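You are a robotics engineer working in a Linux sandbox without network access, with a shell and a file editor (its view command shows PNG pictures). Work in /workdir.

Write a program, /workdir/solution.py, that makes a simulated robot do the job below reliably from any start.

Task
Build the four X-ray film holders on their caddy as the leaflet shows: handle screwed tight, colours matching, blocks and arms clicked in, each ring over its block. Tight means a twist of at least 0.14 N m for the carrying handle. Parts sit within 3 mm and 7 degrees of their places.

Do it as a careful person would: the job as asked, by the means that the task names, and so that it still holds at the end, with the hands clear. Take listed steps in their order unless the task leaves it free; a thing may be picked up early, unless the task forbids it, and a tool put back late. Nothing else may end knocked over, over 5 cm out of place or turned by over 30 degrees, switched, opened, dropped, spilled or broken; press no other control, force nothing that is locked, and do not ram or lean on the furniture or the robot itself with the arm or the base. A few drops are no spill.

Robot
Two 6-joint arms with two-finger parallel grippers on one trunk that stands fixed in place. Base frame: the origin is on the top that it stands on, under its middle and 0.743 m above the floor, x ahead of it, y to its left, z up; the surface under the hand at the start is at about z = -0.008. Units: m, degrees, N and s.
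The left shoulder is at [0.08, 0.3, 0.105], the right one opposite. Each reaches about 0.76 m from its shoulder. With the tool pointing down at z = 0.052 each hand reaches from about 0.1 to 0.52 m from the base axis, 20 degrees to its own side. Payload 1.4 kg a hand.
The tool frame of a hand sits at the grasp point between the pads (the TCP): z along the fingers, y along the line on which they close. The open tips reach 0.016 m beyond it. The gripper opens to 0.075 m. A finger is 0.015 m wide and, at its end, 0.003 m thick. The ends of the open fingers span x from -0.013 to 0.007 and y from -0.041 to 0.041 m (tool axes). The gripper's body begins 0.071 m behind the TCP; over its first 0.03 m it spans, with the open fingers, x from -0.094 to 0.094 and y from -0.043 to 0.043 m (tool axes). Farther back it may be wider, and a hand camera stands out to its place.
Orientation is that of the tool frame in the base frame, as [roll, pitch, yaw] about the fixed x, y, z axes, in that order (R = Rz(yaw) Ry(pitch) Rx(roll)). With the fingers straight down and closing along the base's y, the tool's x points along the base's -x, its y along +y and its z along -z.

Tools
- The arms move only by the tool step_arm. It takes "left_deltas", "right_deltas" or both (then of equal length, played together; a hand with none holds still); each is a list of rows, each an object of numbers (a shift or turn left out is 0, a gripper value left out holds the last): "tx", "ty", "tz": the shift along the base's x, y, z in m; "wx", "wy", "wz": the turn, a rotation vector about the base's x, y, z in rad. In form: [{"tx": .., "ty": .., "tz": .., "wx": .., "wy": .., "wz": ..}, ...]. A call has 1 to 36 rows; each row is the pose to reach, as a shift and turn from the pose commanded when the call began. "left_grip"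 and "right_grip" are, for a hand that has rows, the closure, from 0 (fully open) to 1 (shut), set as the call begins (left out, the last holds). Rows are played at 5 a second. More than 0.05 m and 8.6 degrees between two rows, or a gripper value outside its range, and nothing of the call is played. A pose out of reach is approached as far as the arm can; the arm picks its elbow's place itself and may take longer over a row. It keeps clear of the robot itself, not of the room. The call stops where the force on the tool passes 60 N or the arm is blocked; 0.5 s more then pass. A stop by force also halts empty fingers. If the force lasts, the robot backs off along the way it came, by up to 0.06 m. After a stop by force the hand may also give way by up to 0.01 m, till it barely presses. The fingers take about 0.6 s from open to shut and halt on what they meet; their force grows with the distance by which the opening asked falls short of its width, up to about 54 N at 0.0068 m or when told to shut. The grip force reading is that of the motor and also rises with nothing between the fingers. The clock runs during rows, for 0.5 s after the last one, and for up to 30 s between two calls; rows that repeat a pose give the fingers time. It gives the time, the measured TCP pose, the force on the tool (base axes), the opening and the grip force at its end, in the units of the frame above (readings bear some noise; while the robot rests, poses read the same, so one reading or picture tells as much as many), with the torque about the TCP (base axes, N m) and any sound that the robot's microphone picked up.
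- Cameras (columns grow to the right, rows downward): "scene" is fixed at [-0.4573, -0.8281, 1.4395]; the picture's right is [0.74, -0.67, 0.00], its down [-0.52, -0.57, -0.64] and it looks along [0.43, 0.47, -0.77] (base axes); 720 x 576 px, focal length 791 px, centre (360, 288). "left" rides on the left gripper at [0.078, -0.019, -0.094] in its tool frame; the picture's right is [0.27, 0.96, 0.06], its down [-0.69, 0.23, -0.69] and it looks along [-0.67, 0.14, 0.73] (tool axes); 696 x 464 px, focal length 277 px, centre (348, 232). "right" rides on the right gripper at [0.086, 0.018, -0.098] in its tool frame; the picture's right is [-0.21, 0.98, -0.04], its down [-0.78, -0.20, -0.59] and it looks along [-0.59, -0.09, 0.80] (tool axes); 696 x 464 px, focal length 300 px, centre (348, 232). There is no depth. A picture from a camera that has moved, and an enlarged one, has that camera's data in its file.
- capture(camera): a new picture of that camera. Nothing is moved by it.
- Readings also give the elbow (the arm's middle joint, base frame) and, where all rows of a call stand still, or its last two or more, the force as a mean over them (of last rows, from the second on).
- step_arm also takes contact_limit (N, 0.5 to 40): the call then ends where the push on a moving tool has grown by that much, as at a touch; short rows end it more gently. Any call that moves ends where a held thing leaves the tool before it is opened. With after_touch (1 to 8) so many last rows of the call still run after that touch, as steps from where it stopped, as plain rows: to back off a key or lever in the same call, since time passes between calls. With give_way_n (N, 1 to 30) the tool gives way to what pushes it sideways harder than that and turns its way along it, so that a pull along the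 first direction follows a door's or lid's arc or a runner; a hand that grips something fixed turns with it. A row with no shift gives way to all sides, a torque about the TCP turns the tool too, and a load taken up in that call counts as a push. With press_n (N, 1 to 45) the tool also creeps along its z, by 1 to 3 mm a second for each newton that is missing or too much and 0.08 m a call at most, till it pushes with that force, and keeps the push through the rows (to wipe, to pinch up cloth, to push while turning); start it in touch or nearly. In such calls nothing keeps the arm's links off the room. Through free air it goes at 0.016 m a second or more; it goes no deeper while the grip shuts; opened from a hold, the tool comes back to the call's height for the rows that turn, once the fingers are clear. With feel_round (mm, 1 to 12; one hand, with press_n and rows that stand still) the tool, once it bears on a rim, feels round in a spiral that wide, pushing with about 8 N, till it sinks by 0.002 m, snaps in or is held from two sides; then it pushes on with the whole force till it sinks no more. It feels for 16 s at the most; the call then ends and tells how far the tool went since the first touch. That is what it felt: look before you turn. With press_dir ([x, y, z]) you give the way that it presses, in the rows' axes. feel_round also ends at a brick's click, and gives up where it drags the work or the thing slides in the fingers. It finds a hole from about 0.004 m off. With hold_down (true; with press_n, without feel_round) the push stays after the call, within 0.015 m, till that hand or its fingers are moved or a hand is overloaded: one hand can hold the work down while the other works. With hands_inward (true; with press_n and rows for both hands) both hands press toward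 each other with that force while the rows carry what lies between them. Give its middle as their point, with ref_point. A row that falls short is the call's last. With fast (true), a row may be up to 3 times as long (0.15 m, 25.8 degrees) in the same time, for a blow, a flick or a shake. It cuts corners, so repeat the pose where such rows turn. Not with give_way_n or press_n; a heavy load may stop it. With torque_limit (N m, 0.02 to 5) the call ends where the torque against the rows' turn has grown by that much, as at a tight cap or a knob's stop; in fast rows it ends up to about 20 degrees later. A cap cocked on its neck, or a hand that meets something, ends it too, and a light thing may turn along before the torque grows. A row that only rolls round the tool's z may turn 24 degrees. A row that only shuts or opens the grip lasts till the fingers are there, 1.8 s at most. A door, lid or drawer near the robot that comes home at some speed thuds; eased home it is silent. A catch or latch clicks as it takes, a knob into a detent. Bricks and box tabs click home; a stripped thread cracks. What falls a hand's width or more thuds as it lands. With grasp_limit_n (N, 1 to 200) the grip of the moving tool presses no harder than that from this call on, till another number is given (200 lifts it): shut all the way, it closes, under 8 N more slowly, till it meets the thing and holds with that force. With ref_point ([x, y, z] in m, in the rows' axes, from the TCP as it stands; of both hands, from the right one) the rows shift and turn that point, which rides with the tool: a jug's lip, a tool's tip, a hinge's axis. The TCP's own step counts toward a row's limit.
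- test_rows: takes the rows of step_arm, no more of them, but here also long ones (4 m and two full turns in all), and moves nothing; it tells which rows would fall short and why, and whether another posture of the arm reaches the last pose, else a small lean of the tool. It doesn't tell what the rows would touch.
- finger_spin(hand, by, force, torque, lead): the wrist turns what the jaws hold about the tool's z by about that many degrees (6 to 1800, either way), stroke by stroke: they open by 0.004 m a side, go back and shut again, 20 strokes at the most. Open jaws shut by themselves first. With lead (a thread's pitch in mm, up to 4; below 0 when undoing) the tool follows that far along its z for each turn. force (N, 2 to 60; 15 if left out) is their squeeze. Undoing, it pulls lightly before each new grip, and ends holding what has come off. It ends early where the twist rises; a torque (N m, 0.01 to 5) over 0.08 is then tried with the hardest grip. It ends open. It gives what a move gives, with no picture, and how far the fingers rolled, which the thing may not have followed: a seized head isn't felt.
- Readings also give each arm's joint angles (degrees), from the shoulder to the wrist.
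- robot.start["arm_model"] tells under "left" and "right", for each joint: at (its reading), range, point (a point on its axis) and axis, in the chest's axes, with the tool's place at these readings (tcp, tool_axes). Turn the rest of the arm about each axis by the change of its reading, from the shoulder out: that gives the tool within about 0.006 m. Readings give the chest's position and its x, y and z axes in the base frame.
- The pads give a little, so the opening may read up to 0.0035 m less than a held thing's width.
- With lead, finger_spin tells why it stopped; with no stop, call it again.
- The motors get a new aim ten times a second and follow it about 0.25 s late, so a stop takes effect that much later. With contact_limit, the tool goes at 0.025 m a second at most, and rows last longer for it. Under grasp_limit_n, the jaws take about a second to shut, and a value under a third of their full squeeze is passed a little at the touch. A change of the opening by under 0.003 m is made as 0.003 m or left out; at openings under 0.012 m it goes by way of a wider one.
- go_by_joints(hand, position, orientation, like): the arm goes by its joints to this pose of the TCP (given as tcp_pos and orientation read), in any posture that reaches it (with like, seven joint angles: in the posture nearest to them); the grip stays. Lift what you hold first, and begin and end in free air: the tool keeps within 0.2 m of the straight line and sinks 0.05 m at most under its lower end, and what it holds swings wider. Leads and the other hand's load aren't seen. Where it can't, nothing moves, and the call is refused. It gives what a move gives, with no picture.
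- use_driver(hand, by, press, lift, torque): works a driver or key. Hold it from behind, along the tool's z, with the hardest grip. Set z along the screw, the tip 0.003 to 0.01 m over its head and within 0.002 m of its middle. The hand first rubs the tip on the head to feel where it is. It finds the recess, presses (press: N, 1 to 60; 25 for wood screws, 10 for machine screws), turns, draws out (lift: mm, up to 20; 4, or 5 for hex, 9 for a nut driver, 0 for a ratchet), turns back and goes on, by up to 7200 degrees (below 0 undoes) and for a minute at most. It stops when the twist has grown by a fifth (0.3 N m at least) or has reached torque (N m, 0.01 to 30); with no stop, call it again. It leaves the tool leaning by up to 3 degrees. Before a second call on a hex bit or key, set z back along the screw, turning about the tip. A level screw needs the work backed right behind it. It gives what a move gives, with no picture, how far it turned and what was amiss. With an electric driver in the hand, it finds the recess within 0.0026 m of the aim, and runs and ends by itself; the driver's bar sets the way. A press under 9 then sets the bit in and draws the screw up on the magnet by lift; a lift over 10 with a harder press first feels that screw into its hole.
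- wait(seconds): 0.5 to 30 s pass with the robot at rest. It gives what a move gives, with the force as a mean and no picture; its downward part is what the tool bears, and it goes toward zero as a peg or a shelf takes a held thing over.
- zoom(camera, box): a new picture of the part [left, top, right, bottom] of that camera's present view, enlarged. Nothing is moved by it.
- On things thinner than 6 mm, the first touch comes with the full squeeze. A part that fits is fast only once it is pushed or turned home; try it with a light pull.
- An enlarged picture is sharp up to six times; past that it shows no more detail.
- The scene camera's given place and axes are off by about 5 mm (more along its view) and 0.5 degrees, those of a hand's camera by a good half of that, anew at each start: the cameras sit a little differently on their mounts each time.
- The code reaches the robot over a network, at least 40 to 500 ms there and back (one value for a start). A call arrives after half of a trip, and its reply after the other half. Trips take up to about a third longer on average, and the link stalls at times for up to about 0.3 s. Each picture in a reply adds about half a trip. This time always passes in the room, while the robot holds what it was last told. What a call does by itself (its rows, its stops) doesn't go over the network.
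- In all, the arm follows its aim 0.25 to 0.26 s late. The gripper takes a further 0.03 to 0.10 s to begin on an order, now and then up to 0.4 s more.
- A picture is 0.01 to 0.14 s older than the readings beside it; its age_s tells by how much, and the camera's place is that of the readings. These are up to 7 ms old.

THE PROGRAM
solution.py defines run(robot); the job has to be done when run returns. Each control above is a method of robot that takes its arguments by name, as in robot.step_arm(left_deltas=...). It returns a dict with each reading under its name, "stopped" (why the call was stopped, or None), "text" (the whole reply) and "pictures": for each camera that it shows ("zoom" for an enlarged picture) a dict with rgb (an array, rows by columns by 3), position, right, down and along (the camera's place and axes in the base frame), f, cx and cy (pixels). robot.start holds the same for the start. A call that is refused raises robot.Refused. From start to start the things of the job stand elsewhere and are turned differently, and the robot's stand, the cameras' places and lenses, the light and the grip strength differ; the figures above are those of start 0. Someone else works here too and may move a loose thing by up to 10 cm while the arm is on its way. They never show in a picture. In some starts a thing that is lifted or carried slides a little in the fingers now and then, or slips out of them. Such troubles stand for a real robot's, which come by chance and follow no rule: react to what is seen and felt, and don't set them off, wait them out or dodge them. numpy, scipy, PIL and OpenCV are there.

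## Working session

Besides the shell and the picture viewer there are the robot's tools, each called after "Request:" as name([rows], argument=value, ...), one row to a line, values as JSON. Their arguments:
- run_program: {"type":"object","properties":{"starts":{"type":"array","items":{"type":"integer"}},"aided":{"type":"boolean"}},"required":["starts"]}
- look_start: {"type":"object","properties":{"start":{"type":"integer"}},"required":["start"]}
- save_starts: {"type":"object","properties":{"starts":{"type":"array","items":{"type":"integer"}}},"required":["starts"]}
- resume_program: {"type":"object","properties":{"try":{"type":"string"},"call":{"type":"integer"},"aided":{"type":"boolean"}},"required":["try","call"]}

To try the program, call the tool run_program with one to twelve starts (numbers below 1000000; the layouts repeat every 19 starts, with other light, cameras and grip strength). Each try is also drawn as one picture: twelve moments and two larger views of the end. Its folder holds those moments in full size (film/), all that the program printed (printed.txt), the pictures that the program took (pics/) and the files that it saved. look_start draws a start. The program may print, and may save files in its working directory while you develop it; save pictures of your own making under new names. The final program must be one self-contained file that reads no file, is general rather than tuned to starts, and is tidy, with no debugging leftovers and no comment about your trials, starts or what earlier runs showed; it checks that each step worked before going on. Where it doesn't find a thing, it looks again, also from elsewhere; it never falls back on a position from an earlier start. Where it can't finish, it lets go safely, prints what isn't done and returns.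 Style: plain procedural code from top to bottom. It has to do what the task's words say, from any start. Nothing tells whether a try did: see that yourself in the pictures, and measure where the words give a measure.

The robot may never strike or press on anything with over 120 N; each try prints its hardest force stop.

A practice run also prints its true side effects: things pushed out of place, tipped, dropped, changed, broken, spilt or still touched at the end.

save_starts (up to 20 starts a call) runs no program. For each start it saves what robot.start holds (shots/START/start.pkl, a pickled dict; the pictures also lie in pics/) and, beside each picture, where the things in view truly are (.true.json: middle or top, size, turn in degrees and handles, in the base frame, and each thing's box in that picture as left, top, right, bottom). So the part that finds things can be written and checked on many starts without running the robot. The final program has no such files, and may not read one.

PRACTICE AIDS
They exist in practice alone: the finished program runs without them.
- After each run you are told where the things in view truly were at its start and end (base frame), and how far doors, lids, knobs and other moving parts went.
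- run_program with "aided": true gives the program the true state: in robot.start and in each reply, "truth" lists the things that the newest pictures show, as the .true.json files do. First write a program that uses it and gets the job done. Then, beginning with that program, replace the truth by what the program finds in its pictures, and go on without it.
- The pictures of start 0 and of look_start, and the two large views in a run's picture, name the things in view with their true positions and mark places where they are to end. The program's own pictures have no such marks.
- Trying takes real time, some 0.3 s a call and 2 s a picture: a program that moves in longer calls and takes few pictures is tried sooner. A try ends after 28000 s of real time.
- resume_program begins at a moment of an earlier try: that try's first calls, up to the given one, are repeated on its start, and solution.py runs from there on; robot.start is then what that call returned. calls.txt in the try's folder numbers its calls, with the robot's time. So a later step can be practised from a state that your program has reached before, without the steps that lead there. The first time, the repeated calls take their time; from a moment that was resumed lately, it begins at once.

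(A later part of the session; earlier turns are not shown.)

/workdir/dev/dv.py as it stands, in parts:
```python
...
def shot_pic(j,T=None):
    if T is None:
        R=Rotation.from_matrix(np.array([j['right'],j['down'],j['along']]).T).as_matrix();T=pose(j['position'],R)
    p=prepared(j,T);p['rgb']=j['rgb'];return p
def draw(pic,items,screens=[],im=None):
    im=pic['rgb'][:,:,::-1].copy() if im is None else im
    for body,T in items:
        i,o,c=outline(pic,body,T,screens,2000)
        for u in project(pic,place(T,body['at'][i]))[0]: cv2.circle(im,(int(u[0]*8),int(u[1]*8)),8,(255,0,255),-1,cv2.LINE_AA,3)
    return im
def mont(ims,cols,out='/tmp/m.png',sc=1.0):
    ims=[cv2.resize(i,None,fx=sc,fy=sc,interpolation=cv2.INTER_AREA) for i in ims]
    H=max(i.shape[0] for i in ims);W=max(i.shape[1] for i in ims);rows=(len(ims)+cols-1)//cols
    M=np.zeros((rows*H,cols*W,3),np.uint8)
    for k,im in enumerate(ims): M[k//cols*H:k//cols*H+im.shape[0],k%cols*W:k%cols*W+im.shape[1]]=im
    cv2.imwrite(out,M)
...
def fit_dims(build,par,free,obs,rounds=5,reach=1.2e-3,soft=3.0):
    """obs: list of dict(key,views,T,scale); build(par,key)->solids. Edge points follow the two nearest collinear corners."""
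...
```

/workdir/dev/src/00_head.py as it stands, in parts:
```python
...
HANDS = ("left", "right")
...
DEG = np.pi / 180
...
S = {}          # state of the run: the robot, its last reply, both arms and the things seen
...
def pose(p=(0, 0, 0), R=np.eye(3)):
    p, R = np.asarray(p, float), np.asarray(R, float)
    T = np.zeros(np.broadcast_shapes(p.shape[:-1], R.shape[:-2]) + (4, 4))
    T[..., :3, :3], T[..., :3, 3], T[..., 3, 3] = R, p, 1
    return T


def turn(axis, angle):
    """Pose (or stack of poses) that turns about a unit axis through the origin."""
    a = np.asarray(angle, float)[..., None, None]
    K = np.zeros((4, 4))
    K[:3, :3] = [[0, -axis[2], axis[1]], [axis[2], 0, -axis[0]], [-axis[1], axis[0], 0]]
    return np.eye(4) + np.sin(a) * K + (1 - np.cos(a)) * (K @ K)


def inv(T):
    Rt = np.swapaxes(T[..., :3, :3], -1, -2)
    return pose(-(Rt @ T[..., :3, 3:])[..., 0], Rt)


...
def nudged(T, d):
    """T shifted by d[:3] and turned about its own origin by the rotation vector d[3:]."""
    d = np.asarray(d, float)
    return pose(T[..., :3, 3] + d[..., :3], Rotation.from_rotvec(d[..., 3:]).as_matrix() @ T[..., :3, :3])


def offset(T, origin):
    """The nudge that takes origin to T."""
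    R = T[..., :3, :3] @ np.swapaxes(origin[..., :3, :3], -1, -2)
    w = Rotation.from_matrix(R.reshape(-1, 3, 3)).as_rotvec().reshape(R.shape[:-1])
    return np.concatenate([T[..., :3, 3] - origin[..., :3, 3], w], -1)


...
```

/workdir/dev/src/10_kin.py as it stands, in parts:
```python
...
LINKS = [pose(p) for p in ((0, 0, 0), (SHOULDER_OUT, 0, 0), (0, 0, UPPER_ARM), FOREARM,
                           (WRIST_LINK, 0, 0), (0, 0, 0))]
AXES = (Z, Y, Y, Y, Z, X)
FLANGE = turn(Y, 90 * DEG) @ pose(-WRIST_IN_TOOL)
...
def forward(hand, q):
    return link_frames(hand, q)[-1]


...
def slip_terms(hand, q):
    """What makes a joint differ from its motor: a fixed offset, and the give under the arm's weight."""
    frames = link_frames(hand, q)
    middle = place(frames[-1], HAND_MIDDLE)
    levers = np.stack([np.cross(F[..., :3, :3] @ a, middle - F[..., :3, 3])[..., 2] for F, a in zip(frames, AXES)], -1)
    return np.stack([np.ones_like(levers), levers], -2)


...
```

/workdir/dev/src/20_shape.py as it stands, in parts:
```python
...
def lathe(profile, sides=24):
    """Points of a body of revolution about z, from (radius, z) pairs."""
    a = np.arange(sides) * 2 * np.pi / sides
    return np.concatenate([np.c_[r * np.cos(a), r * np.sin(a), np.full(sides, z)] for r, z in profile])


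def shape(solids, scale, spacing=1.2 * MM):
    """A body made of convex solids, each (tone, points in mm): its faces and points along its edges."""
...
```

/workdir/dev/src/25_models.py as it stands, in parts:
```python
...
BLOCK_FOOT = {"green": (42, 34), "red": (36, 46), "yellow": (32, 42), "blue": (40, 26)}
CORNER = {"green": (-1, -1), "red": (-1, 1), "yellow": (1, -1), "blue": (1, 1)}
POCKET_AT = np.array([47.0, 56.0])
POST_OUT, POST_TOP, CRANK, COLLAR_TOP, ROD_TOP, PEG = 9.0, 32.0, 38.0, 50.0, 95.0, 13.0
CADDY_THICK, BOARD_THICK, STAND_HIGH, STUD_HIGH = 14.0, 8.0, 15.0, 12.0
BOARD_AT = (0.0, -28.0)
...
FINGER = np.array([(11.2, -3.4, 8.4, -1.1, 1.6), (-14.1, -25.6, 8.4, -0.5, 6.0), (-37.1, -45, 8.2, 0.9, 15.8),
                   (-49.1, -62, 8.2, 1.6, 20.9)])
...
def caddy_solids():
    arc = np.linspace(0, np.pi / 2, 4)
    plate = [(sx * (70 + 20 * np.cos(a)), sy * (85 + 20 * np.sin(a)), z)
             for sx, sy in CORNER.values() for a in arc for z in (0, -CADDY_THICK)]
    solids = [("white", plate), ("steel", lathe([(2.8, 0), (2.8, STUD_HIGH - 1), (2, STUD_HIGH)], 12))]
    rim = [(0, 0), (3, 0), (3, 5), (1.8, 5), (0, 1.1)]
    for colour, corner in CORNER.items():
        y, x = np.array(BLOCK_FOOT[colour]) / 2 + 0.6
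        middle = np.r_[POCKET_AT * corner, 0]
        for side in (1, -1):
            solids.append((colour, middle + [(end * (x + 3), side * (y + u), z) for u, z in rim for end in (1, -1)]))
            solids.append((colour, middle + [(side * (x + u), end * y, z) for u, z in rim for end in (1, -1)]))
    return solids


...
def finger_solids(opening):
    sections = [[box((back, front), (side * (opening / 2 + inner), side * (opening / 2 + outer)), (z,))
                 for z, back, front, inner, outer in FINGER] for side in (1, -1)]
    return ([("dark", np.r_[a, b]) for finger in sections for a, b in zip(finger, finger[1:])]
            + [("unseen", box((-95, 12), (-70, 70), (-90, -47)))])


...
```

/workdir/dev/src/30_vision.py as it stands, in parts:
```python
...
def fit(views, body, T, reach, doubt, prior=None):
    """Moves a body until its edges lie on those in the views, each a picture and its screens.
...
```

View /tmp/m.png

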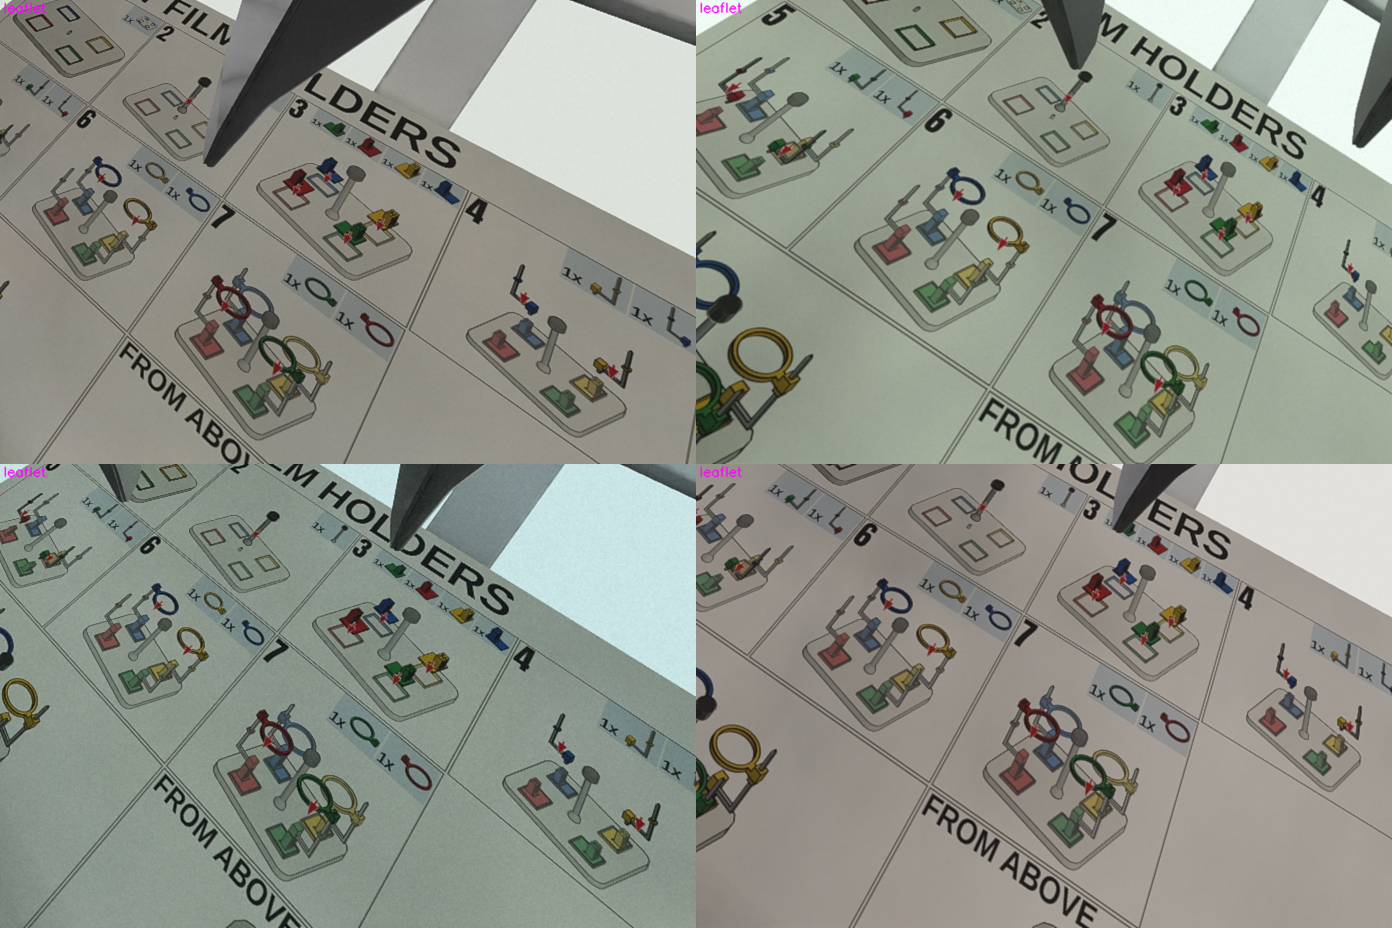

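```bash
cd /workdir/dev; cat > dims4.py <<'E'
exec(open('/workdir/dev/dv.py').read())
def build(p,key):
    R=p['cr'];a=np.arange(4)*np.pi/6
    out=[(sx*(p['cx']-R+R*np.cos(t)),sy*(p['cy']-R+R*np.sin(t)),z) for sx in(1,-1) for sy in (1,-1) for t in a for z in (0,-p['ct'])]
    s=[('white',out),('steel',lathe([(p['sr'],0),(p['sr'],p['sh']-p['sc']),(p['sr2'],p['sh'])],12))]
    for c,(sx,sy) in CORNER.items():
        hx,hy=BLOCK_FOOT[c][1]/2+p['gap']+p[c+'hx'],BLOCK_FOOT[c][0]/2+p['gap']+p[c+'hy'];o=np.array([sx*(p['qx']+p[c+'x']),sy*(p['qy']+p[c+'y']),0])
        prof=[(0,0),(p['wt'],0),(p['wt'],p['wh']),(p['wc'],p['wh']),(0,p['wl'])]
        for k in (1,-1):
            s.append((c,o+[(e*(hx+p['wt']),k*(hy+u),z) for u,z in prof for e in (1,-1)]))
            s.append((c,o+[(k*(hx+u),e*hy,z) for u,z in prof for e in (1,-1)]))
    return s
par=dict(cr=20,cx=90,cy=105,ct=14,sr=2.8,sh=12,sc=1,sr2=2,gap=0.6,qx=47,qy=56,wt=3,wh=5,wc=1.8,wl=1.1)
ex=[c+k for c in CORNER for k in ('x','y')]
par.update({c+k:0 for c in CORNER for k in ('x','y','hx','hy')})
obs=[]
for st in (0,3,8,14):
    D=pickle.load(open(f'/workdir/runs/011_start{st}/log.pkl','rb'))
    for h in HANDS: S[h]=D['arms'][h]
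    for e in D['LOG'][::3]:
        pic=shot_pic(e['shot'],e['cam']);scr=[(shape(finger_solids(75),1,1),forward(e['h'],e['motors']),.005)]
        obs.append(dict(key='c',views=[(pic,scr)],T=e['T'],scale=D['s']))
fit_dims(build,par,['cr','cx','ct','sr','sh','sr2','gap','wt','wh','wc','wl']+ex,obs,6)
mont([draw(o['views'][0][0],[(o['body'],o['T'])],o['views'][0][1]) for o in (obs[3],obs[40])],2,sc=1.1)
E
time python3 dims4.py | cut -c1-700 | head -3
```

```text
cr=19.77(0.06) cx=89.87(0.02) ct=12.06(0.08) sr=2.95(0.02) sh=11.45(0.17) sr2=2.40(0.17) gap=0.87(0.01) wt=2.58(0.01) wh=5.06(0.02) wc=1.39(0.02) wl=1.78(0.06) greenx=0.09(0.02) greeny=-0.65(0.02) redx=0.09(0.02) redy=-0.60(0.02) yellowx=0.48(0.02) yellowy=-0.62(0.02) bluex=0.49(0.02) bluey=-0.61(0.02)
rms [0.38 0.34 0.34 0.36 0.37 0.37 0.4  0.33 0.36 0.39 0.28 0.38 0.39 0.38 0.36 0.36 0.41 0.39 0.32 0.35 0.34 0.34 0.3  0.39 0.39 0.37 0.39 0.38 0.28 0.33 0.41 0.37 0.48 0.44 0.37 0.4  0.36 0.29 0.37
 0.37 0.46 0.3  0.35 0.34 0.29 0.39 0.38 0.37 0.36 0.46 0.39 0.38 0.34 0.4  0.27 0.35 0.36 0.37 0.38 0.33 0.36 0.38 0.31 0.41 0.39 0.31 0.33 0.44 0.41 0.43 0.31 0.39] q [0.97 0.99 0.99 0.99 0.98 0.98 0.99 0.97 0.97 0.96 1.   0.96 0.99 0.97 0.99 0.96 1.   0.99 0.99 0.99 1.   0.98 0.97 0.95 0.97 0.99 1.   1.   1.   0.99 0.95 0.99 1.   0.99 0.98 0.99 0.99 0.99 0.97
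real	0m13.083s
user	0m12.691s
sys	0m0.653s
```

View /tmp/m.png

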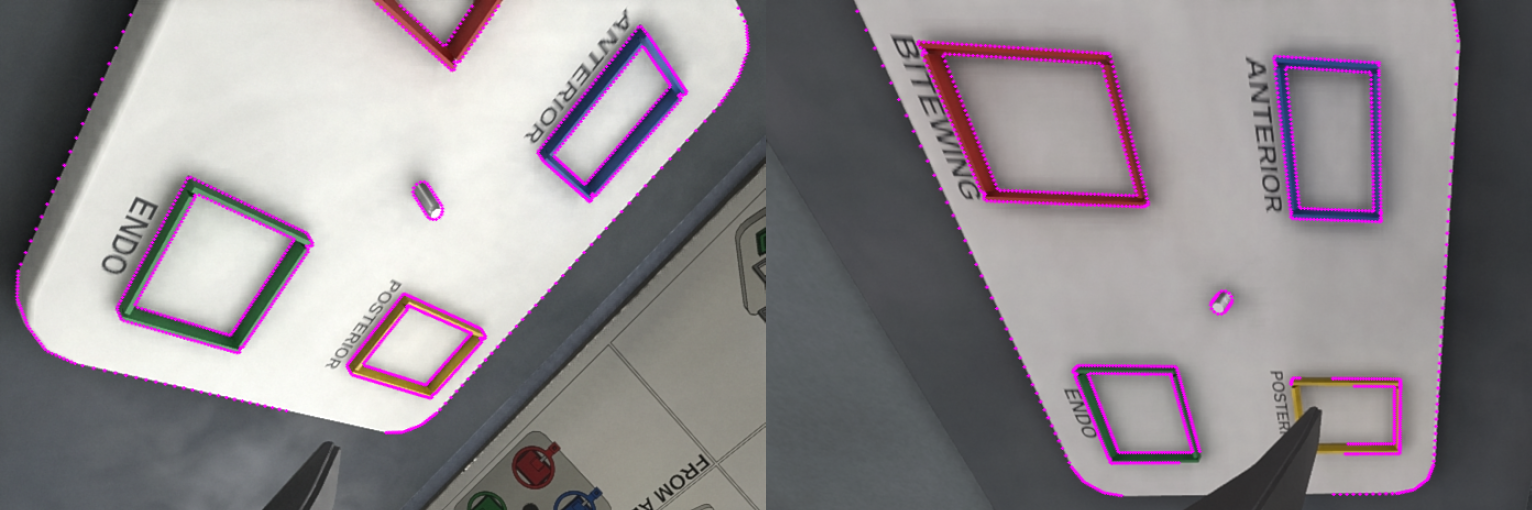

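```bash
cd /workdir/dev; python3 - <<'E'
s=open('dims4.py').read()
s=s.replace("""out=[(sx*(p['cx']-R+R*np.cos(t)),sy*(p['cy']-R+R*np.sin(t)),z) for sx in(1,-1) for sy in (1,-1) for t in a for z in (0,-p['ct'])]""",
"""out=[(sx*(p['cx']-R+(R-i)*np.cos(t)),sy*(p['cy']-R+(R-i)*np.sin(t)),z) for sx in(1,-1) for sy in (1,-1) for t in a for z,i in ((0,p['e']),(-p['e'],0),(p['e']-p['ct'],0),(-p['ct'],p['e']))]""")
s=s.replace("qy=56,","qy=55,e=1.0,").replace("['cr','cx','ct','sr','sh','sr2','gap','wt','wh','wc','wl']+ex","['cr','cx','cy','e','ct','sr','sh','sr2','gap','wt','wh','wc','wl']+[c+k for c in ('red','blue','green') for k in ('hx','hy')]")
open('dims4.py','w').write(s)
E
python3 dims4.py | cut -c1-500 | head -2
```

```text
cr=20.08(0.05) cx=89.96(0.02) cy=104.96(0.02) e=1.57(0.03) ct=12.45(0.07) sr=3.06(0.02) sh=10.90(0.18) sr2=2.53(0.17) gap=0.66(0.01) wt=2.69(0.01) wh=4.72(0.02) wc=1.36(0.02) wl=1.10(0.07) redhx=0.02(0.01) redhy=0.00(0.01) bluehx=-0.00(0.01) bluehy=0.01(0.01) greenhx=0.02(0.01) greenhy=0.03(0.01)
rms [0.29 0.29 0.3  0.29 0.28 0.34 0.34 0.26 0.34 0.26 0.28 0.37 0.32 0.34 0.31 0.3  0.26 0.27 0.28 0.22 0.3  0.29 0.26 0.29 0.39 0.3  0.29 0.24 0.3  0.31 0.3  0.36 0.34 0.36 0.3  0.33 0.27 0.28 0.28
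```

```bash
cd /workdir/dev; python3 - <<'E'
p='src/25_models.py';s=open(p).read()
s=s.replace("[47.0, 56.0]","[47.0, 55.0]")
s=s.replace("""    plate = [(sx * (70 + 20 * np.cos(a)), sy * (85 + 20 * np.sin(a)), z)
             for sx, sy in CORNER.values() for a in arc for z in (0, -CADDY_THICK)]
    solids = [("white", plate), ("steel", lathe([(2.8, 0), (2.8, STUD_HIGH - 1), (2, STUD_HIGH)], 12))]
    rim = [(0, 0), (3, 0), (3, 5), (1.8, 5), (0, 1.1)]""","""    plate = [(sx * (70 + r * np.cos(a)), sy * (85 + r * np.sin(a)), z) for sx, sy in CORNER.values() for a in arc
             for r, z in ((18.5, 0), (20, -1.5), (20, -11), (18.5, -12.5))]
    solids = [("white", plate), ("steel", lathe([(3, 0), (3, STUD_HIGH - 1), (2.5, STUD_HIGH)], 12))]
    rim = [(0, 0), (2.8, 0), (2.8, 4.8), (1.4, 4.8), (0, 1.1)]""").replace("(x + 3)","(x + 2.8)").replace("14.0, 8.0, 15.0, 12.0","14.0, 8.0, 15.0, 11.0")
open(p,'w').write(s)
E
cat > cal1.py <<'E'
exec(open('/workdir/dev/dv.py').read())
A={}
for st in (0,3,8,14):
    D=pickle.load(open(f'/workdir/runs/011_start{st}/log.pkl','rb'));b=shape(caddy_solids(),D['s'])
    for h in HANDS: S[h]=D['arms'][h]
    for e in D['LOG']:
        pic=shot_pic(e.pop('shot'),e['cam']);scr=[(shape(finger_solids(75),1,1),forward(e['h'],e['motors']),.005)]
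        e['T'],e['share'],e['I']=fit([(pic,scr)],b,e['T'],.002,[.03]*3+[.2]*3)
    A[st]=D
pickle.dump(A,open('cal.pkl','wb'))
E
python3 cal1.py; cat > cal2.py <<'E'
exec(open('/workdir/dev/dv.py').read())
from scipy.optimize import least_squares
A=pickle.load(open('cal.pkl','rb'))
U=np.repeat([1000,57.3],3)
for model in ('off','off+sag','off+sag+play','off+sag+play+gain','off+sag+play+dir','off+sag+play+base'):
  print(model)
  for st,D in A.items():
    for h in HANDS:
        S[h]=D['arms'][h];L=[e for e in D['LOG'] if e['h']==h and e['share']>.8]
        q=np.array([e['motors'] for e in L]);obs=np.array([inv(e['cam'])@e['T'] for e in L]);lev=slip_terms(h,q)[:,1]
        dr=np.sign(q-np.array([e['before'] for e in L]))
        F={'off':np.ones_like(q),'sag':lev/.2,'play':np.tanh(lev/.01),'gain':q,'dir':dr};F=np.array([F[k] for k in model.split('+') if k in F])
        def res(p,raw=False):
            T=nudged(pose(),p[6:12]*('base' in model))@forward(h,q+(F*p[12:].reshape(-1,1,6)).sum(0))@nudged(S[h]['mount'],p[:6])@obs
            r=offset(T,D['C'])*U
            return r if raw else np.r_[(r/[.5,.5,.5,.2,.2,.3]).ravel(),p[:6]*U/[3,3,3,.3,.3,.3],p[6:12]*U/[3,3,3,1,1,1],p[12:]/DEG/1.5]
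        p=least_squares(res,np.zeros(12+6*len(F))).x;r=res(p,True)
        print(st,h[0],np.sqrt((r*r).mean(0)),*((p[12:]/DEG).reshape(-1,6).round(1)[-1 if len(F)>3 else 0:] if 'base' not in model else [(p[6:12]*U).round(1)]))
E
python3 cal2.py
```

```text
off
0 l [1.26 1.38 1.76 0.3  0.67 0.59] [-1.5 -0.7  2.1 -3.8  0.2  1.6]
0 r [0.98 0.97 1.15 0.4  0.52 0.45] [ 0.3 -0.   1.1 -1.2 -0.8 -2.1]
3 l [0.97 0.94 1.2  0.2  0.53 0.58] [-0.5 -0.3  1.2 -1.9  0.3 -1. ]
3 r [0.8  0.84 0.94 0.15 0.23 0.18] [ 0.3 -0.4  0.9 -1.2  0.1 -1.3]
8 l [1.42 1.68 1.53 0.28 0.26 0.3 ] [-0.   0.5 -0.9  1.6  1.   3.2]
8 r [1.1  1.59 1.73 0.31 0.18 0.37] [-0.9  1.4 -1.3  3.5 -1.4 -0.9]
14 l [1.49 1.69 1.37 0.25 0.29 0.55] [ 1.3  0.4 -0.   1.5 -0.7  2.3]
14 r [0.95 0.98 0.86 0.24 0.17 0.24] [-1.4  1.4 -0.6  2.3  0.9 -1.5]
off+sag
0 l [1.08 1.2  0.57 0.39 0.42 0.67] [-1.7 -2.9  4.5 -3.9  0.5  1.5] [-0.  -1.1  1.5 -1.1 -1.4 -0.4]
0 r [0.92 0.92 1.15 0.4  0.49 0.44] [ 0.3 -0.8  0.4 -1.1 -0.8 -2.1] [-0.  -0.4 -0.4 -0.3 -0.1  0. ]
3 l [0.83 0.87 0.73 0.27 0.37 0.62] [-0.6 -1.4  3.3 -2.1  0.5 -1. ] [-0.  -0.5  1.3 -0.9 -1.  -1.3]
3 r [0.69 0.76 0.4  0.14 0.15 0.17] [ 0.3 -1.4  2.  -1.1  0.  -1.3] [-0.  -0.5  0.9 -1.9 -1.1 -0.2]
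8 l [0.95 1.37 0.59 0.25 0.25 0.32] [-0.   1.9 -2.8  1.5  0.9  3.2] [ 0.   0.7 -1.3  0.5  2.5 -0.4]
8 r [0.97 1.3  1.04 0.27 0.14 0.4 ] [-0.8  2.8 -4.   4.  -1.5 -0.8] [ 0.   0.6 -1.4 -0.1  0.2  0.8]
14 l [1.08 1.51 0.86 0.34 0.24 0.55] [ 1.3  1.2 -1.3  1.8 -0.7  2.4] [-0.   0.4 -0.6 -1.   0.1  0.9]
14 r [0.95 0.92 0.66 0.22 0.14 0.25] [-1.4  1.6 -2.1  2.7  0.9 -1.5] [ 0.   0.1 -0.8  0.2 -1.4 -0.3]
off+sag+play
0 l [1.07 1.17 0.59 0.39 0.4  0.67] [-1.7 -1.4  2.3 -4.   0.5  1.5] [ 0.  -1.1  1.5 -0.5 -0.3 -0. ] [ 0.   1.4 -2.3 -0.2 -0.1 -0.6]
0 r [0.89 0.94 1.15 0.4  0.49 0.45] [ 0.3 -0.4  0.2 -1.1 -0.8 -2.1] [-0.  -0.4 -0.5 -0.1 -0.2 -0. ] [-0.   0.4 -0.2 -0.1  0.   0.1]
3 l [0.8  0.84 0.72 0.27 0.35 0.63] [-0.7 -0.7  1.7 -1.9  0.5 -1. ] [-0.  -0.5  1.4 -1.2 -0.3 -0.1] [ 0.   0.7 -1.7  0.2 -0.1 -1.1]
3 r [0.53 0.68 0.41 0.13 0.16 0.16] [ 0.3 -0.7  1.  -1.1  0.  -1.3] [-0.  -0.4  0.9 -1.4  0.7 -0. ] [ 0.   0.7 -1.  -0.2 -0.3 -0.3]
8 l [0.9  1.37 0.59 0.25 0.25 0.34] [-0.   1.  -1.5  1.5  0.9  3.3] [-0.   0.7 -1.4  0.8  2.6 -0. ] [-0.  -1.   1.5 -0.1 -0.  -0.4]
8 r [0.94 1.32 1.03 0.27 0.13 0.38] [-0.8  1.4 -2.   4.5 -1.5 -0.8] [ 0.   0.6 -1.4 -0.4  0.4  0. ] [-0.  -1.4  2.   0.6 -0.   0.5]
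14 l [1.06 1.44 0.85 0.35 0.23 0.54] [ 1.3  0.6 -0.7  1.8 -0.7  2.3] [ 0.   0.4 -0.7 -0.1  0.3  0.1] [-0.  -0.6  0.7 -0.2 -0.   1.2]
14 r [0.95 0.85 0.64 0.22 0.15 0.25] [-1.4  0.8 -1.   2.5  0.9 -1.5] [-0.   0.1 -0.8  0.5  0.6 -0. ] [ 0.  -0.8  1.  -0.2 -0.2 -0.3]
off+sag+play+gain
0 l [1.06 0.98 0.58 0.37 0.42 0.71] [ 0.5  0.  -0.4 -0.6  0.4 -0. ]
0 r [0.89 0.88 1.09 0.38 0.48 0.48] [-0.4 -0.6  0.4  0.7  0.1  0.1]
3 l [0.8  0.8  0.73 0.29 0.33 0.62] [-0.   1.2  0.1  0.4  0.1  0. ]
3 r [0.51 0.68 0.41 0.13 0.16 0.16] [0.  0.7 0.1 0.2 0.  0. ]
8 l [0.79 0.95 0.48 0.24 0.21 0.42] [-0.9  0.2  0.2  0.9 -0.2  0.1]
8 r [0.75 1.06 0.91 0.2  0.18 0.44] [-1.1  0.1  0.3  0.4  0.3  0.3]
14 l [0.84 1.08 0.8  0.28 0.28 0.57] [-1.2 -0.   0.2  0.5  0.3  0.2]
14 r [0.81 0.84 0.56 0.19 0.16 0.24] [-0.4  0.4  0.3  0.1  0.1 -0. ]
off+sag+play+dir
0 l [0.98 0.97 0.56 0.38 0.39 0.66] [-0.1 -0.  -0.  -0.  -0.  -0. ]
0 r [0.54 0.63 1.14 0.37 0.47 0.42] [-0.1 -0.   0.  -0.   0.   0. ]
3 l [0.63 0.59 0.67 0.26 0.35 0.62] [-0.1 -0.  -0.  -0.1 -0.   0. ]
3 r [0.34 0.4  0.32 0.12 0.15 0.08] [-0.1 -0.1 -0.   0.  -0.  -0. ]
8 l [0.84 1.15 0.6  0.22 0.24 0.31] [-0.1  0.   0.   0.1 -0.1  0.1]
8 r [0.65 0.96 0.89 0.25 0.14 0.42] [-0.1 -0.1  0.   0.  -0.1  0.1]
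14 l [0.94 1.02 0.79 0.33 0.25 0.55] [-0.2 -0.1 -0.  -0.  -0.1  0.1]
14 r [0.52 0.51 0.62 0.22 0.15 0.19] [-0.2 -0.   0.  -0.  -0.1 -0. ]
off+sag+play+base
0 l [0.61 0.69 0.41 0.09 0.07 0.16] [-3.8 -1.7 -0.   0.3 -0.5  1.4]
0 r [0.74 0.71 0.3  0.07 0.08 0.17] [ 0.7  1.5 -2.9  0.  -1.6  0.4]
3 l [0.69 0.73 0.4  0.1  0.07 0.17] [-2.5 -2.2 -0.6  0.1 -0.6  1. ]
3 r [0.51 0.6  0.32 0.09 0.09 0.14] [ 0.1 -1.6 -2.  -0.1 -0.4  0. ]
8 l [0.48 0.74 0.23 0.11 0.08 0.15] [ 3.2  1.1  0.3 -0.2 -1.1 -1.4]
8 r [0.72 0.78 0.61 0.08 0.09 0.13] [ 4.2  3.5 -1.8  0.6 -1.   2. ]
14 l [0.57 0.62 0.24 0.08 0.09 0.14] [ 4.9  3.1  0.9 -0.3 -1.2 -1.8]
14 r [0.75 0.69 0.36 0.11 0.08 0.16] [ 3.1  0.6 -0.8  0.2 -0.8  1. ]
```

```bash
cd /workdir/dev; cat > cal3.py <<'E'
exec(open('/workdir/dev/dv.py').read())
from scipy.optimize import least_squares
A=pickle.load(open('cal.pkl','rb'))
U=np.repeat([1000,57.3],3)
def fk(h,q,E):
    T=pose(S[h]['base'])
    for i in range(6): T=T@LINKS[i]@nudged(pose(),E[i])@turn(AXES[i],q[...,i])
    return T@FLANGE
for model in sys.argv[1:]:
  print(model);P=[];R=[]
  for st,D in A.items():
    for h in HANDS:
        S[h]=D['arms'][h];L=[e for e in D['LOG'] if e['h']==h and e['share']>.8]
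        q=np.array([e['motors'] for e in L]);obs=np.array([inv(e['cam'])@e['T'] for e in L]);lev=slip_terms(h,q)[:,1]
        dr=np.sign(q-np.array([e['before'] for e in L]))
        F={'off':(np.ones_like(q),2),'sag':(lev/.2,1),'play':(np.tanh(lev/.01),.2),'gain':(q,.5),'dir':(dr,.15),'s2':(np.sin(2*q),.3),'c2':(np.cos(2*q),.3),'s':(np.sin(q),.5),'c':(np.cos(q),.5)}
        ks=[k for k in model.split('+') if k in F];sg=np.repeat([F[k][1] for k in ks],6);F=np.array([F[k][0] for k in ks])
        M=np.zeros((6,6));M[0]=[4,4,4,1,1,1e-3]
        if 'links' in model: M[1:]=[1,1,1,.3,.3,.3]
        def res(p,raw=False):
            T=fk(h,q+(F*p[42:].reshape(-1,1,6)).sum(0),p[6:42].reshape(6,6)*M/U)@nudged(S[h]['mount'],p[:6])@obs
            r=offset(T,D['C'])*U
            return r if raw else np.r_[(r/[.3,.3,.3,.08,.08,.08]).ravel(),p[:6]*U/[3,3,3,.3,.3,.3],p[6:42],p[42:]/DEG/sg]
        p=least_squares(res,np.zeros(42+6*len(F))).x;r=res(p,True);R.append(r)
        P.append(np.r_[p[:6]*U,p[6:42]*M.ravel(),p[42:]/DEG].reshape(-1,6))
  P=np.array(P);print(np.sqrt((np.concatenate(R)**2).mean(0)))
  for n,i in zip(['mount','base','l1','l2','l3','l4','l5']+ks,range(99)):
    if P[:,i].any(): print('  ',n,P[:,i].mean(0),P[:,i].std(0))
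E
python3 cal3.py off+dir off+sag+dir+play off+sag+dir+play+links off+sag+dir+play+s+c
```

```text
off+dir
[0.42 0.42 0.39 0.11 0.1  0.09]
   mount [-0.06  0.02 -1.37 -0.03 -0.08  0.  ] [1.4  0.9  3.2  0.17 0.21 0.04]
   base [ 1.8   0.18 -2.58 -0.1  -0.49  0.  ] [8.7  1.68 1.34 0.43 0.35 0.  ]
   off [-0.11  0.22  0.1   0.46 -0.02  0.25] [0.41 0.21 0.42 2.1  0.77 1.58]
   dir [-0.15 -0.02  0.   -0.03 -0.05 -0.02] [0.01 0.02 0.02 0.02 0.02 0.02]
off+sag+dir+play
[0.31 0.35 0.31 0.08 0.07 0.06]
   mount [-0.04  0.06  0.37 -0.02 -0.09  0.  ] [1.39 0.92 3.16 0.18 0.2  0.04]
   base [ 2.19  0.31 -0.87 -0.03 -0.86 -0.  ] [8.81 1.77 1.36 0.21 0.39 0.  ]
   off [-0.11 -0.07  0.55  0.17 -0.02  0.24] [0.42 0.26 0.32 2.1  0.79 1.59]
   sag [-0.   -0.32  0.04 -0.6  -0.61  0.02] [0.   0.08 0.16 0.22 0.42 0.13]
   dir [-0.14 -0.03  0.   -0.01 -0.04 -0.02] [0.01 0.02 0.01 0.02 0.02 0.02]
   play [ 0.    0.   -0.01 -0.1  -0.17  0.01] [0.   0.   0.   0.04 0.05 0.1 ]
off+sag+dir+play+links
[0.27 0.32 0.28 0.07 0.06 0.06]
   mount [ 0.02  0.07  0.5  -0.03 -0.09  0.  ] [1.37 0.88 2.81 0.18 0.2  0.04]
   base [ 1.98  0.37 -1.33 -0.02 -0.89 -0.  ] [8.51 1.82 1.68 0.21 0.38 0.  ]
   l1 [-0.27 -0.   -0.09 -0.02 -0.   -0.  ] [0.45 0.13 0.11 0.07 0.01 0.01]
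   l2 [-0.03 -0.    0.31 -0.01  0.01 -0.02] [0.03 0.13 0.43 0.05 0.01 0.08]
   l3 [ 0.17 -0.    0.04 -0.04  0.01 -0.01] [0.6  0.13 0.11 0.09 0.05 0.06]
   l4 [ 0.12 -0.    0.26  0.01  0.04  0.  ] [0.39 0.13 0.3  0.08 0.07 0.02]
   l5 [ 0.06  0.1   0.26  0.   -0.02  0.  ] [0.31 0.26 0.3  0.03 0.04 0.02]
   off [-0.11 -0.15  0.32  0.25  0.02  0.21] [0.41 0.4  0.5  2.   0.8  1.53]
   sag [ 0.   -0.34 -0.12 -0.41 -0.63 -0.01] [0.   0.12 0.25 0.29 0.41 0.14]
   dir [-0.14 -0.03  0.01 -0.01 -0.04 -0.02] [0.01 0.01 0.01 0.02 0.02 0.02]
   play [-0.    0.   -0.   -0.11 -0.17 -0.01] [0.   0.   0.   0.04 0.05 0.11]
off+sag+dir+play+s+c
[0.29 0.32 0.28 0.08 0.06 0.06]
   mount [-0.03  0.07  0.55 -0.02 -0.09  0.  ] [1.37 0.92 3.08 0.18 0.2  0.04]
   base [ 2.18  0.36 -1.2  -0.05 -0.85 -0.  ] [8.91 1.63 1.61 0.21 0.39 0.  ]
   off [-0.24  0.04  0.41  0.33 -0.05  0.24] [0.34 0.53 0.57 2.12 0.71 1.59]
   sag [-0.   -0.22  0.01 -0.54 -0.31 -0.03] [0.   0.2  0.3  0.24 0.46 0.12]
   dir [-0.14 -0.03  0.   -0.01 -0.04 -0.03] [0.01 0.01 0.01 0.02 0.02 0.02]
   play [-0.   -0.   -0.   -0.1  -0.17 -0.03] [0.   0.01 0.01 0.07 0.06 0.1 ]
   s [-0.    0.18  0.05 -0.02 -0.08  0.01] [0.19 0.21 0.13 0.27 0.22 0.02]
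   c [ 0.07  0.01 -0.01 -0.02  0.03 -0.  ] [0.14 0.22 0.24 0.24 0.24 0.02]
```

```bash
cd /workdir/dev; cat >> cal3.py <<'E'
exec(open('dims3.py').read().split("par={}")[0].split('\n',1)[1])
par={}
for i,row in enumerate(FINGER): par.update({k+str(i):v for k,v in zip('zbfio',row)})
b=shape(finger_solids(75),1);i=0;own=[]
for st in A:
    s=pickle.load(open(f'/workdir/shots/{st}/start.pkl','rb'))
    for h in HANDS:
        pic=shot_pic(s['pictures'][h],nudged(A[st]['arms'][h]['mount'],P[i,0]/U));d=[.003]*3+[.003]*3
        T,q,I=max((fit([(pic,[])],b,pose(o),.005,d,pose()) for o in ((0,0,0),(.003,0,.003),(-.003,0,-.003),(0,.004,0),(0,-.004,0))),key=lambda r:r[1])
        print(st,h,P[i,0],offset(T,pose())*U,'%.2f'%q,s[h+'_opening'],np.sqrt(np.diag(np.linalg.inv(I[:3,:3])))*1000);i+=1
        own.append(dict(key=75,views=[(pic,[])],T=T,prior=pose(),doubt=[.0005]*3+[.002]*3,scale=1))
fit_dims(build,par,[k for k in par if k not in ('z2','z3')],own,8,reach=1.5e-3,soft=1)
mont([draw(o['views'][0][0],[(o['body'],o['T'])]) for o in own[:2]],2)
E
python3 cal3.py off+sag+dir+play | tail -10
```

```text
0 left [-0.73 -0.01  4.21 -0.02 -0.55  0.06] [-0.52 -0.5   0.19  0.05  0.01 -0.02] 0.99 0.075 [0.24 0.14 0.59]
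0 right [-0.77  0.76  4.97 -0.29 -0.06 -0.06] [-0.44  0.32  0.4   0.01 -0.   -0.  ] 1.00 0.075 [0.25 0.12 0.56]
3 left [ 1.45  0.58 -3.27  0.05 -0.01 -0.03] [-0.38 -0.19  0.3  -0.03 -0.    0.02] 0.99 0.075 [0.3  0.13 0.67]
3 right [ 1.83 -0.39 -4.25 -0.1  -0.21 -0.01] [-0.59  0.39 -0.45 -0.01  0.    0.01] 0.99 0.075 [0.23 0.12 0.6 ]
8 left [-0.43  0.57  1.83 -0.09  0.19  0.05] [-0.51 -0.22  0.26  0.02 -0.01 -0.01] 0.99 0.0751 [0.27 0.14 0.63]
8 right [-1.56 -1.73  0.65 -0.19 -0.02  0.03] [-0.54  0.3  -0.3   0.02 -0.   -0.01] 0.96 0.0751 [0.25 0.13 0.61]
14 left [ 1.73  1.39 -2.23  0.25 -0.   -0.01] [-0.19 -0.22  0.67  0.02  0.   -0.01] 1.00 0.075 [0.27 0.12 0.62]
14 right [-1.81 -0.69  1.09  0.22 -0.07 -0.01] [-0.43  0.53  0.32 -0.03  0.    0.02] 1.00 0.075 [0.28 0.15 0.69]
z0=12.76(0.49) b0=-4.28(0.47) f0=7.21(0.34) i0=-0.70(0.17) o0=1.88(0.21) z1=-12.86(0.47) b1=-26.83(0.56) f1=7.07(0.36) i1=-0.16(0.17) o1=6.53(0.26) b2=-45.42(0.98) f2=7.17(0.40) i2=1.46(0.72) o2=16.52(0.42) b3=-62.00(1.00) f3=7.22(0.62) i3=1.60(1.00) o3=21.53(0.64)
rms [0.29 0.27 0.2  0.29 0.22 0.22 0.22 0.18] q [0.96 1.   0.99 0.97 0.98 0.96 1.   1.  ]
```

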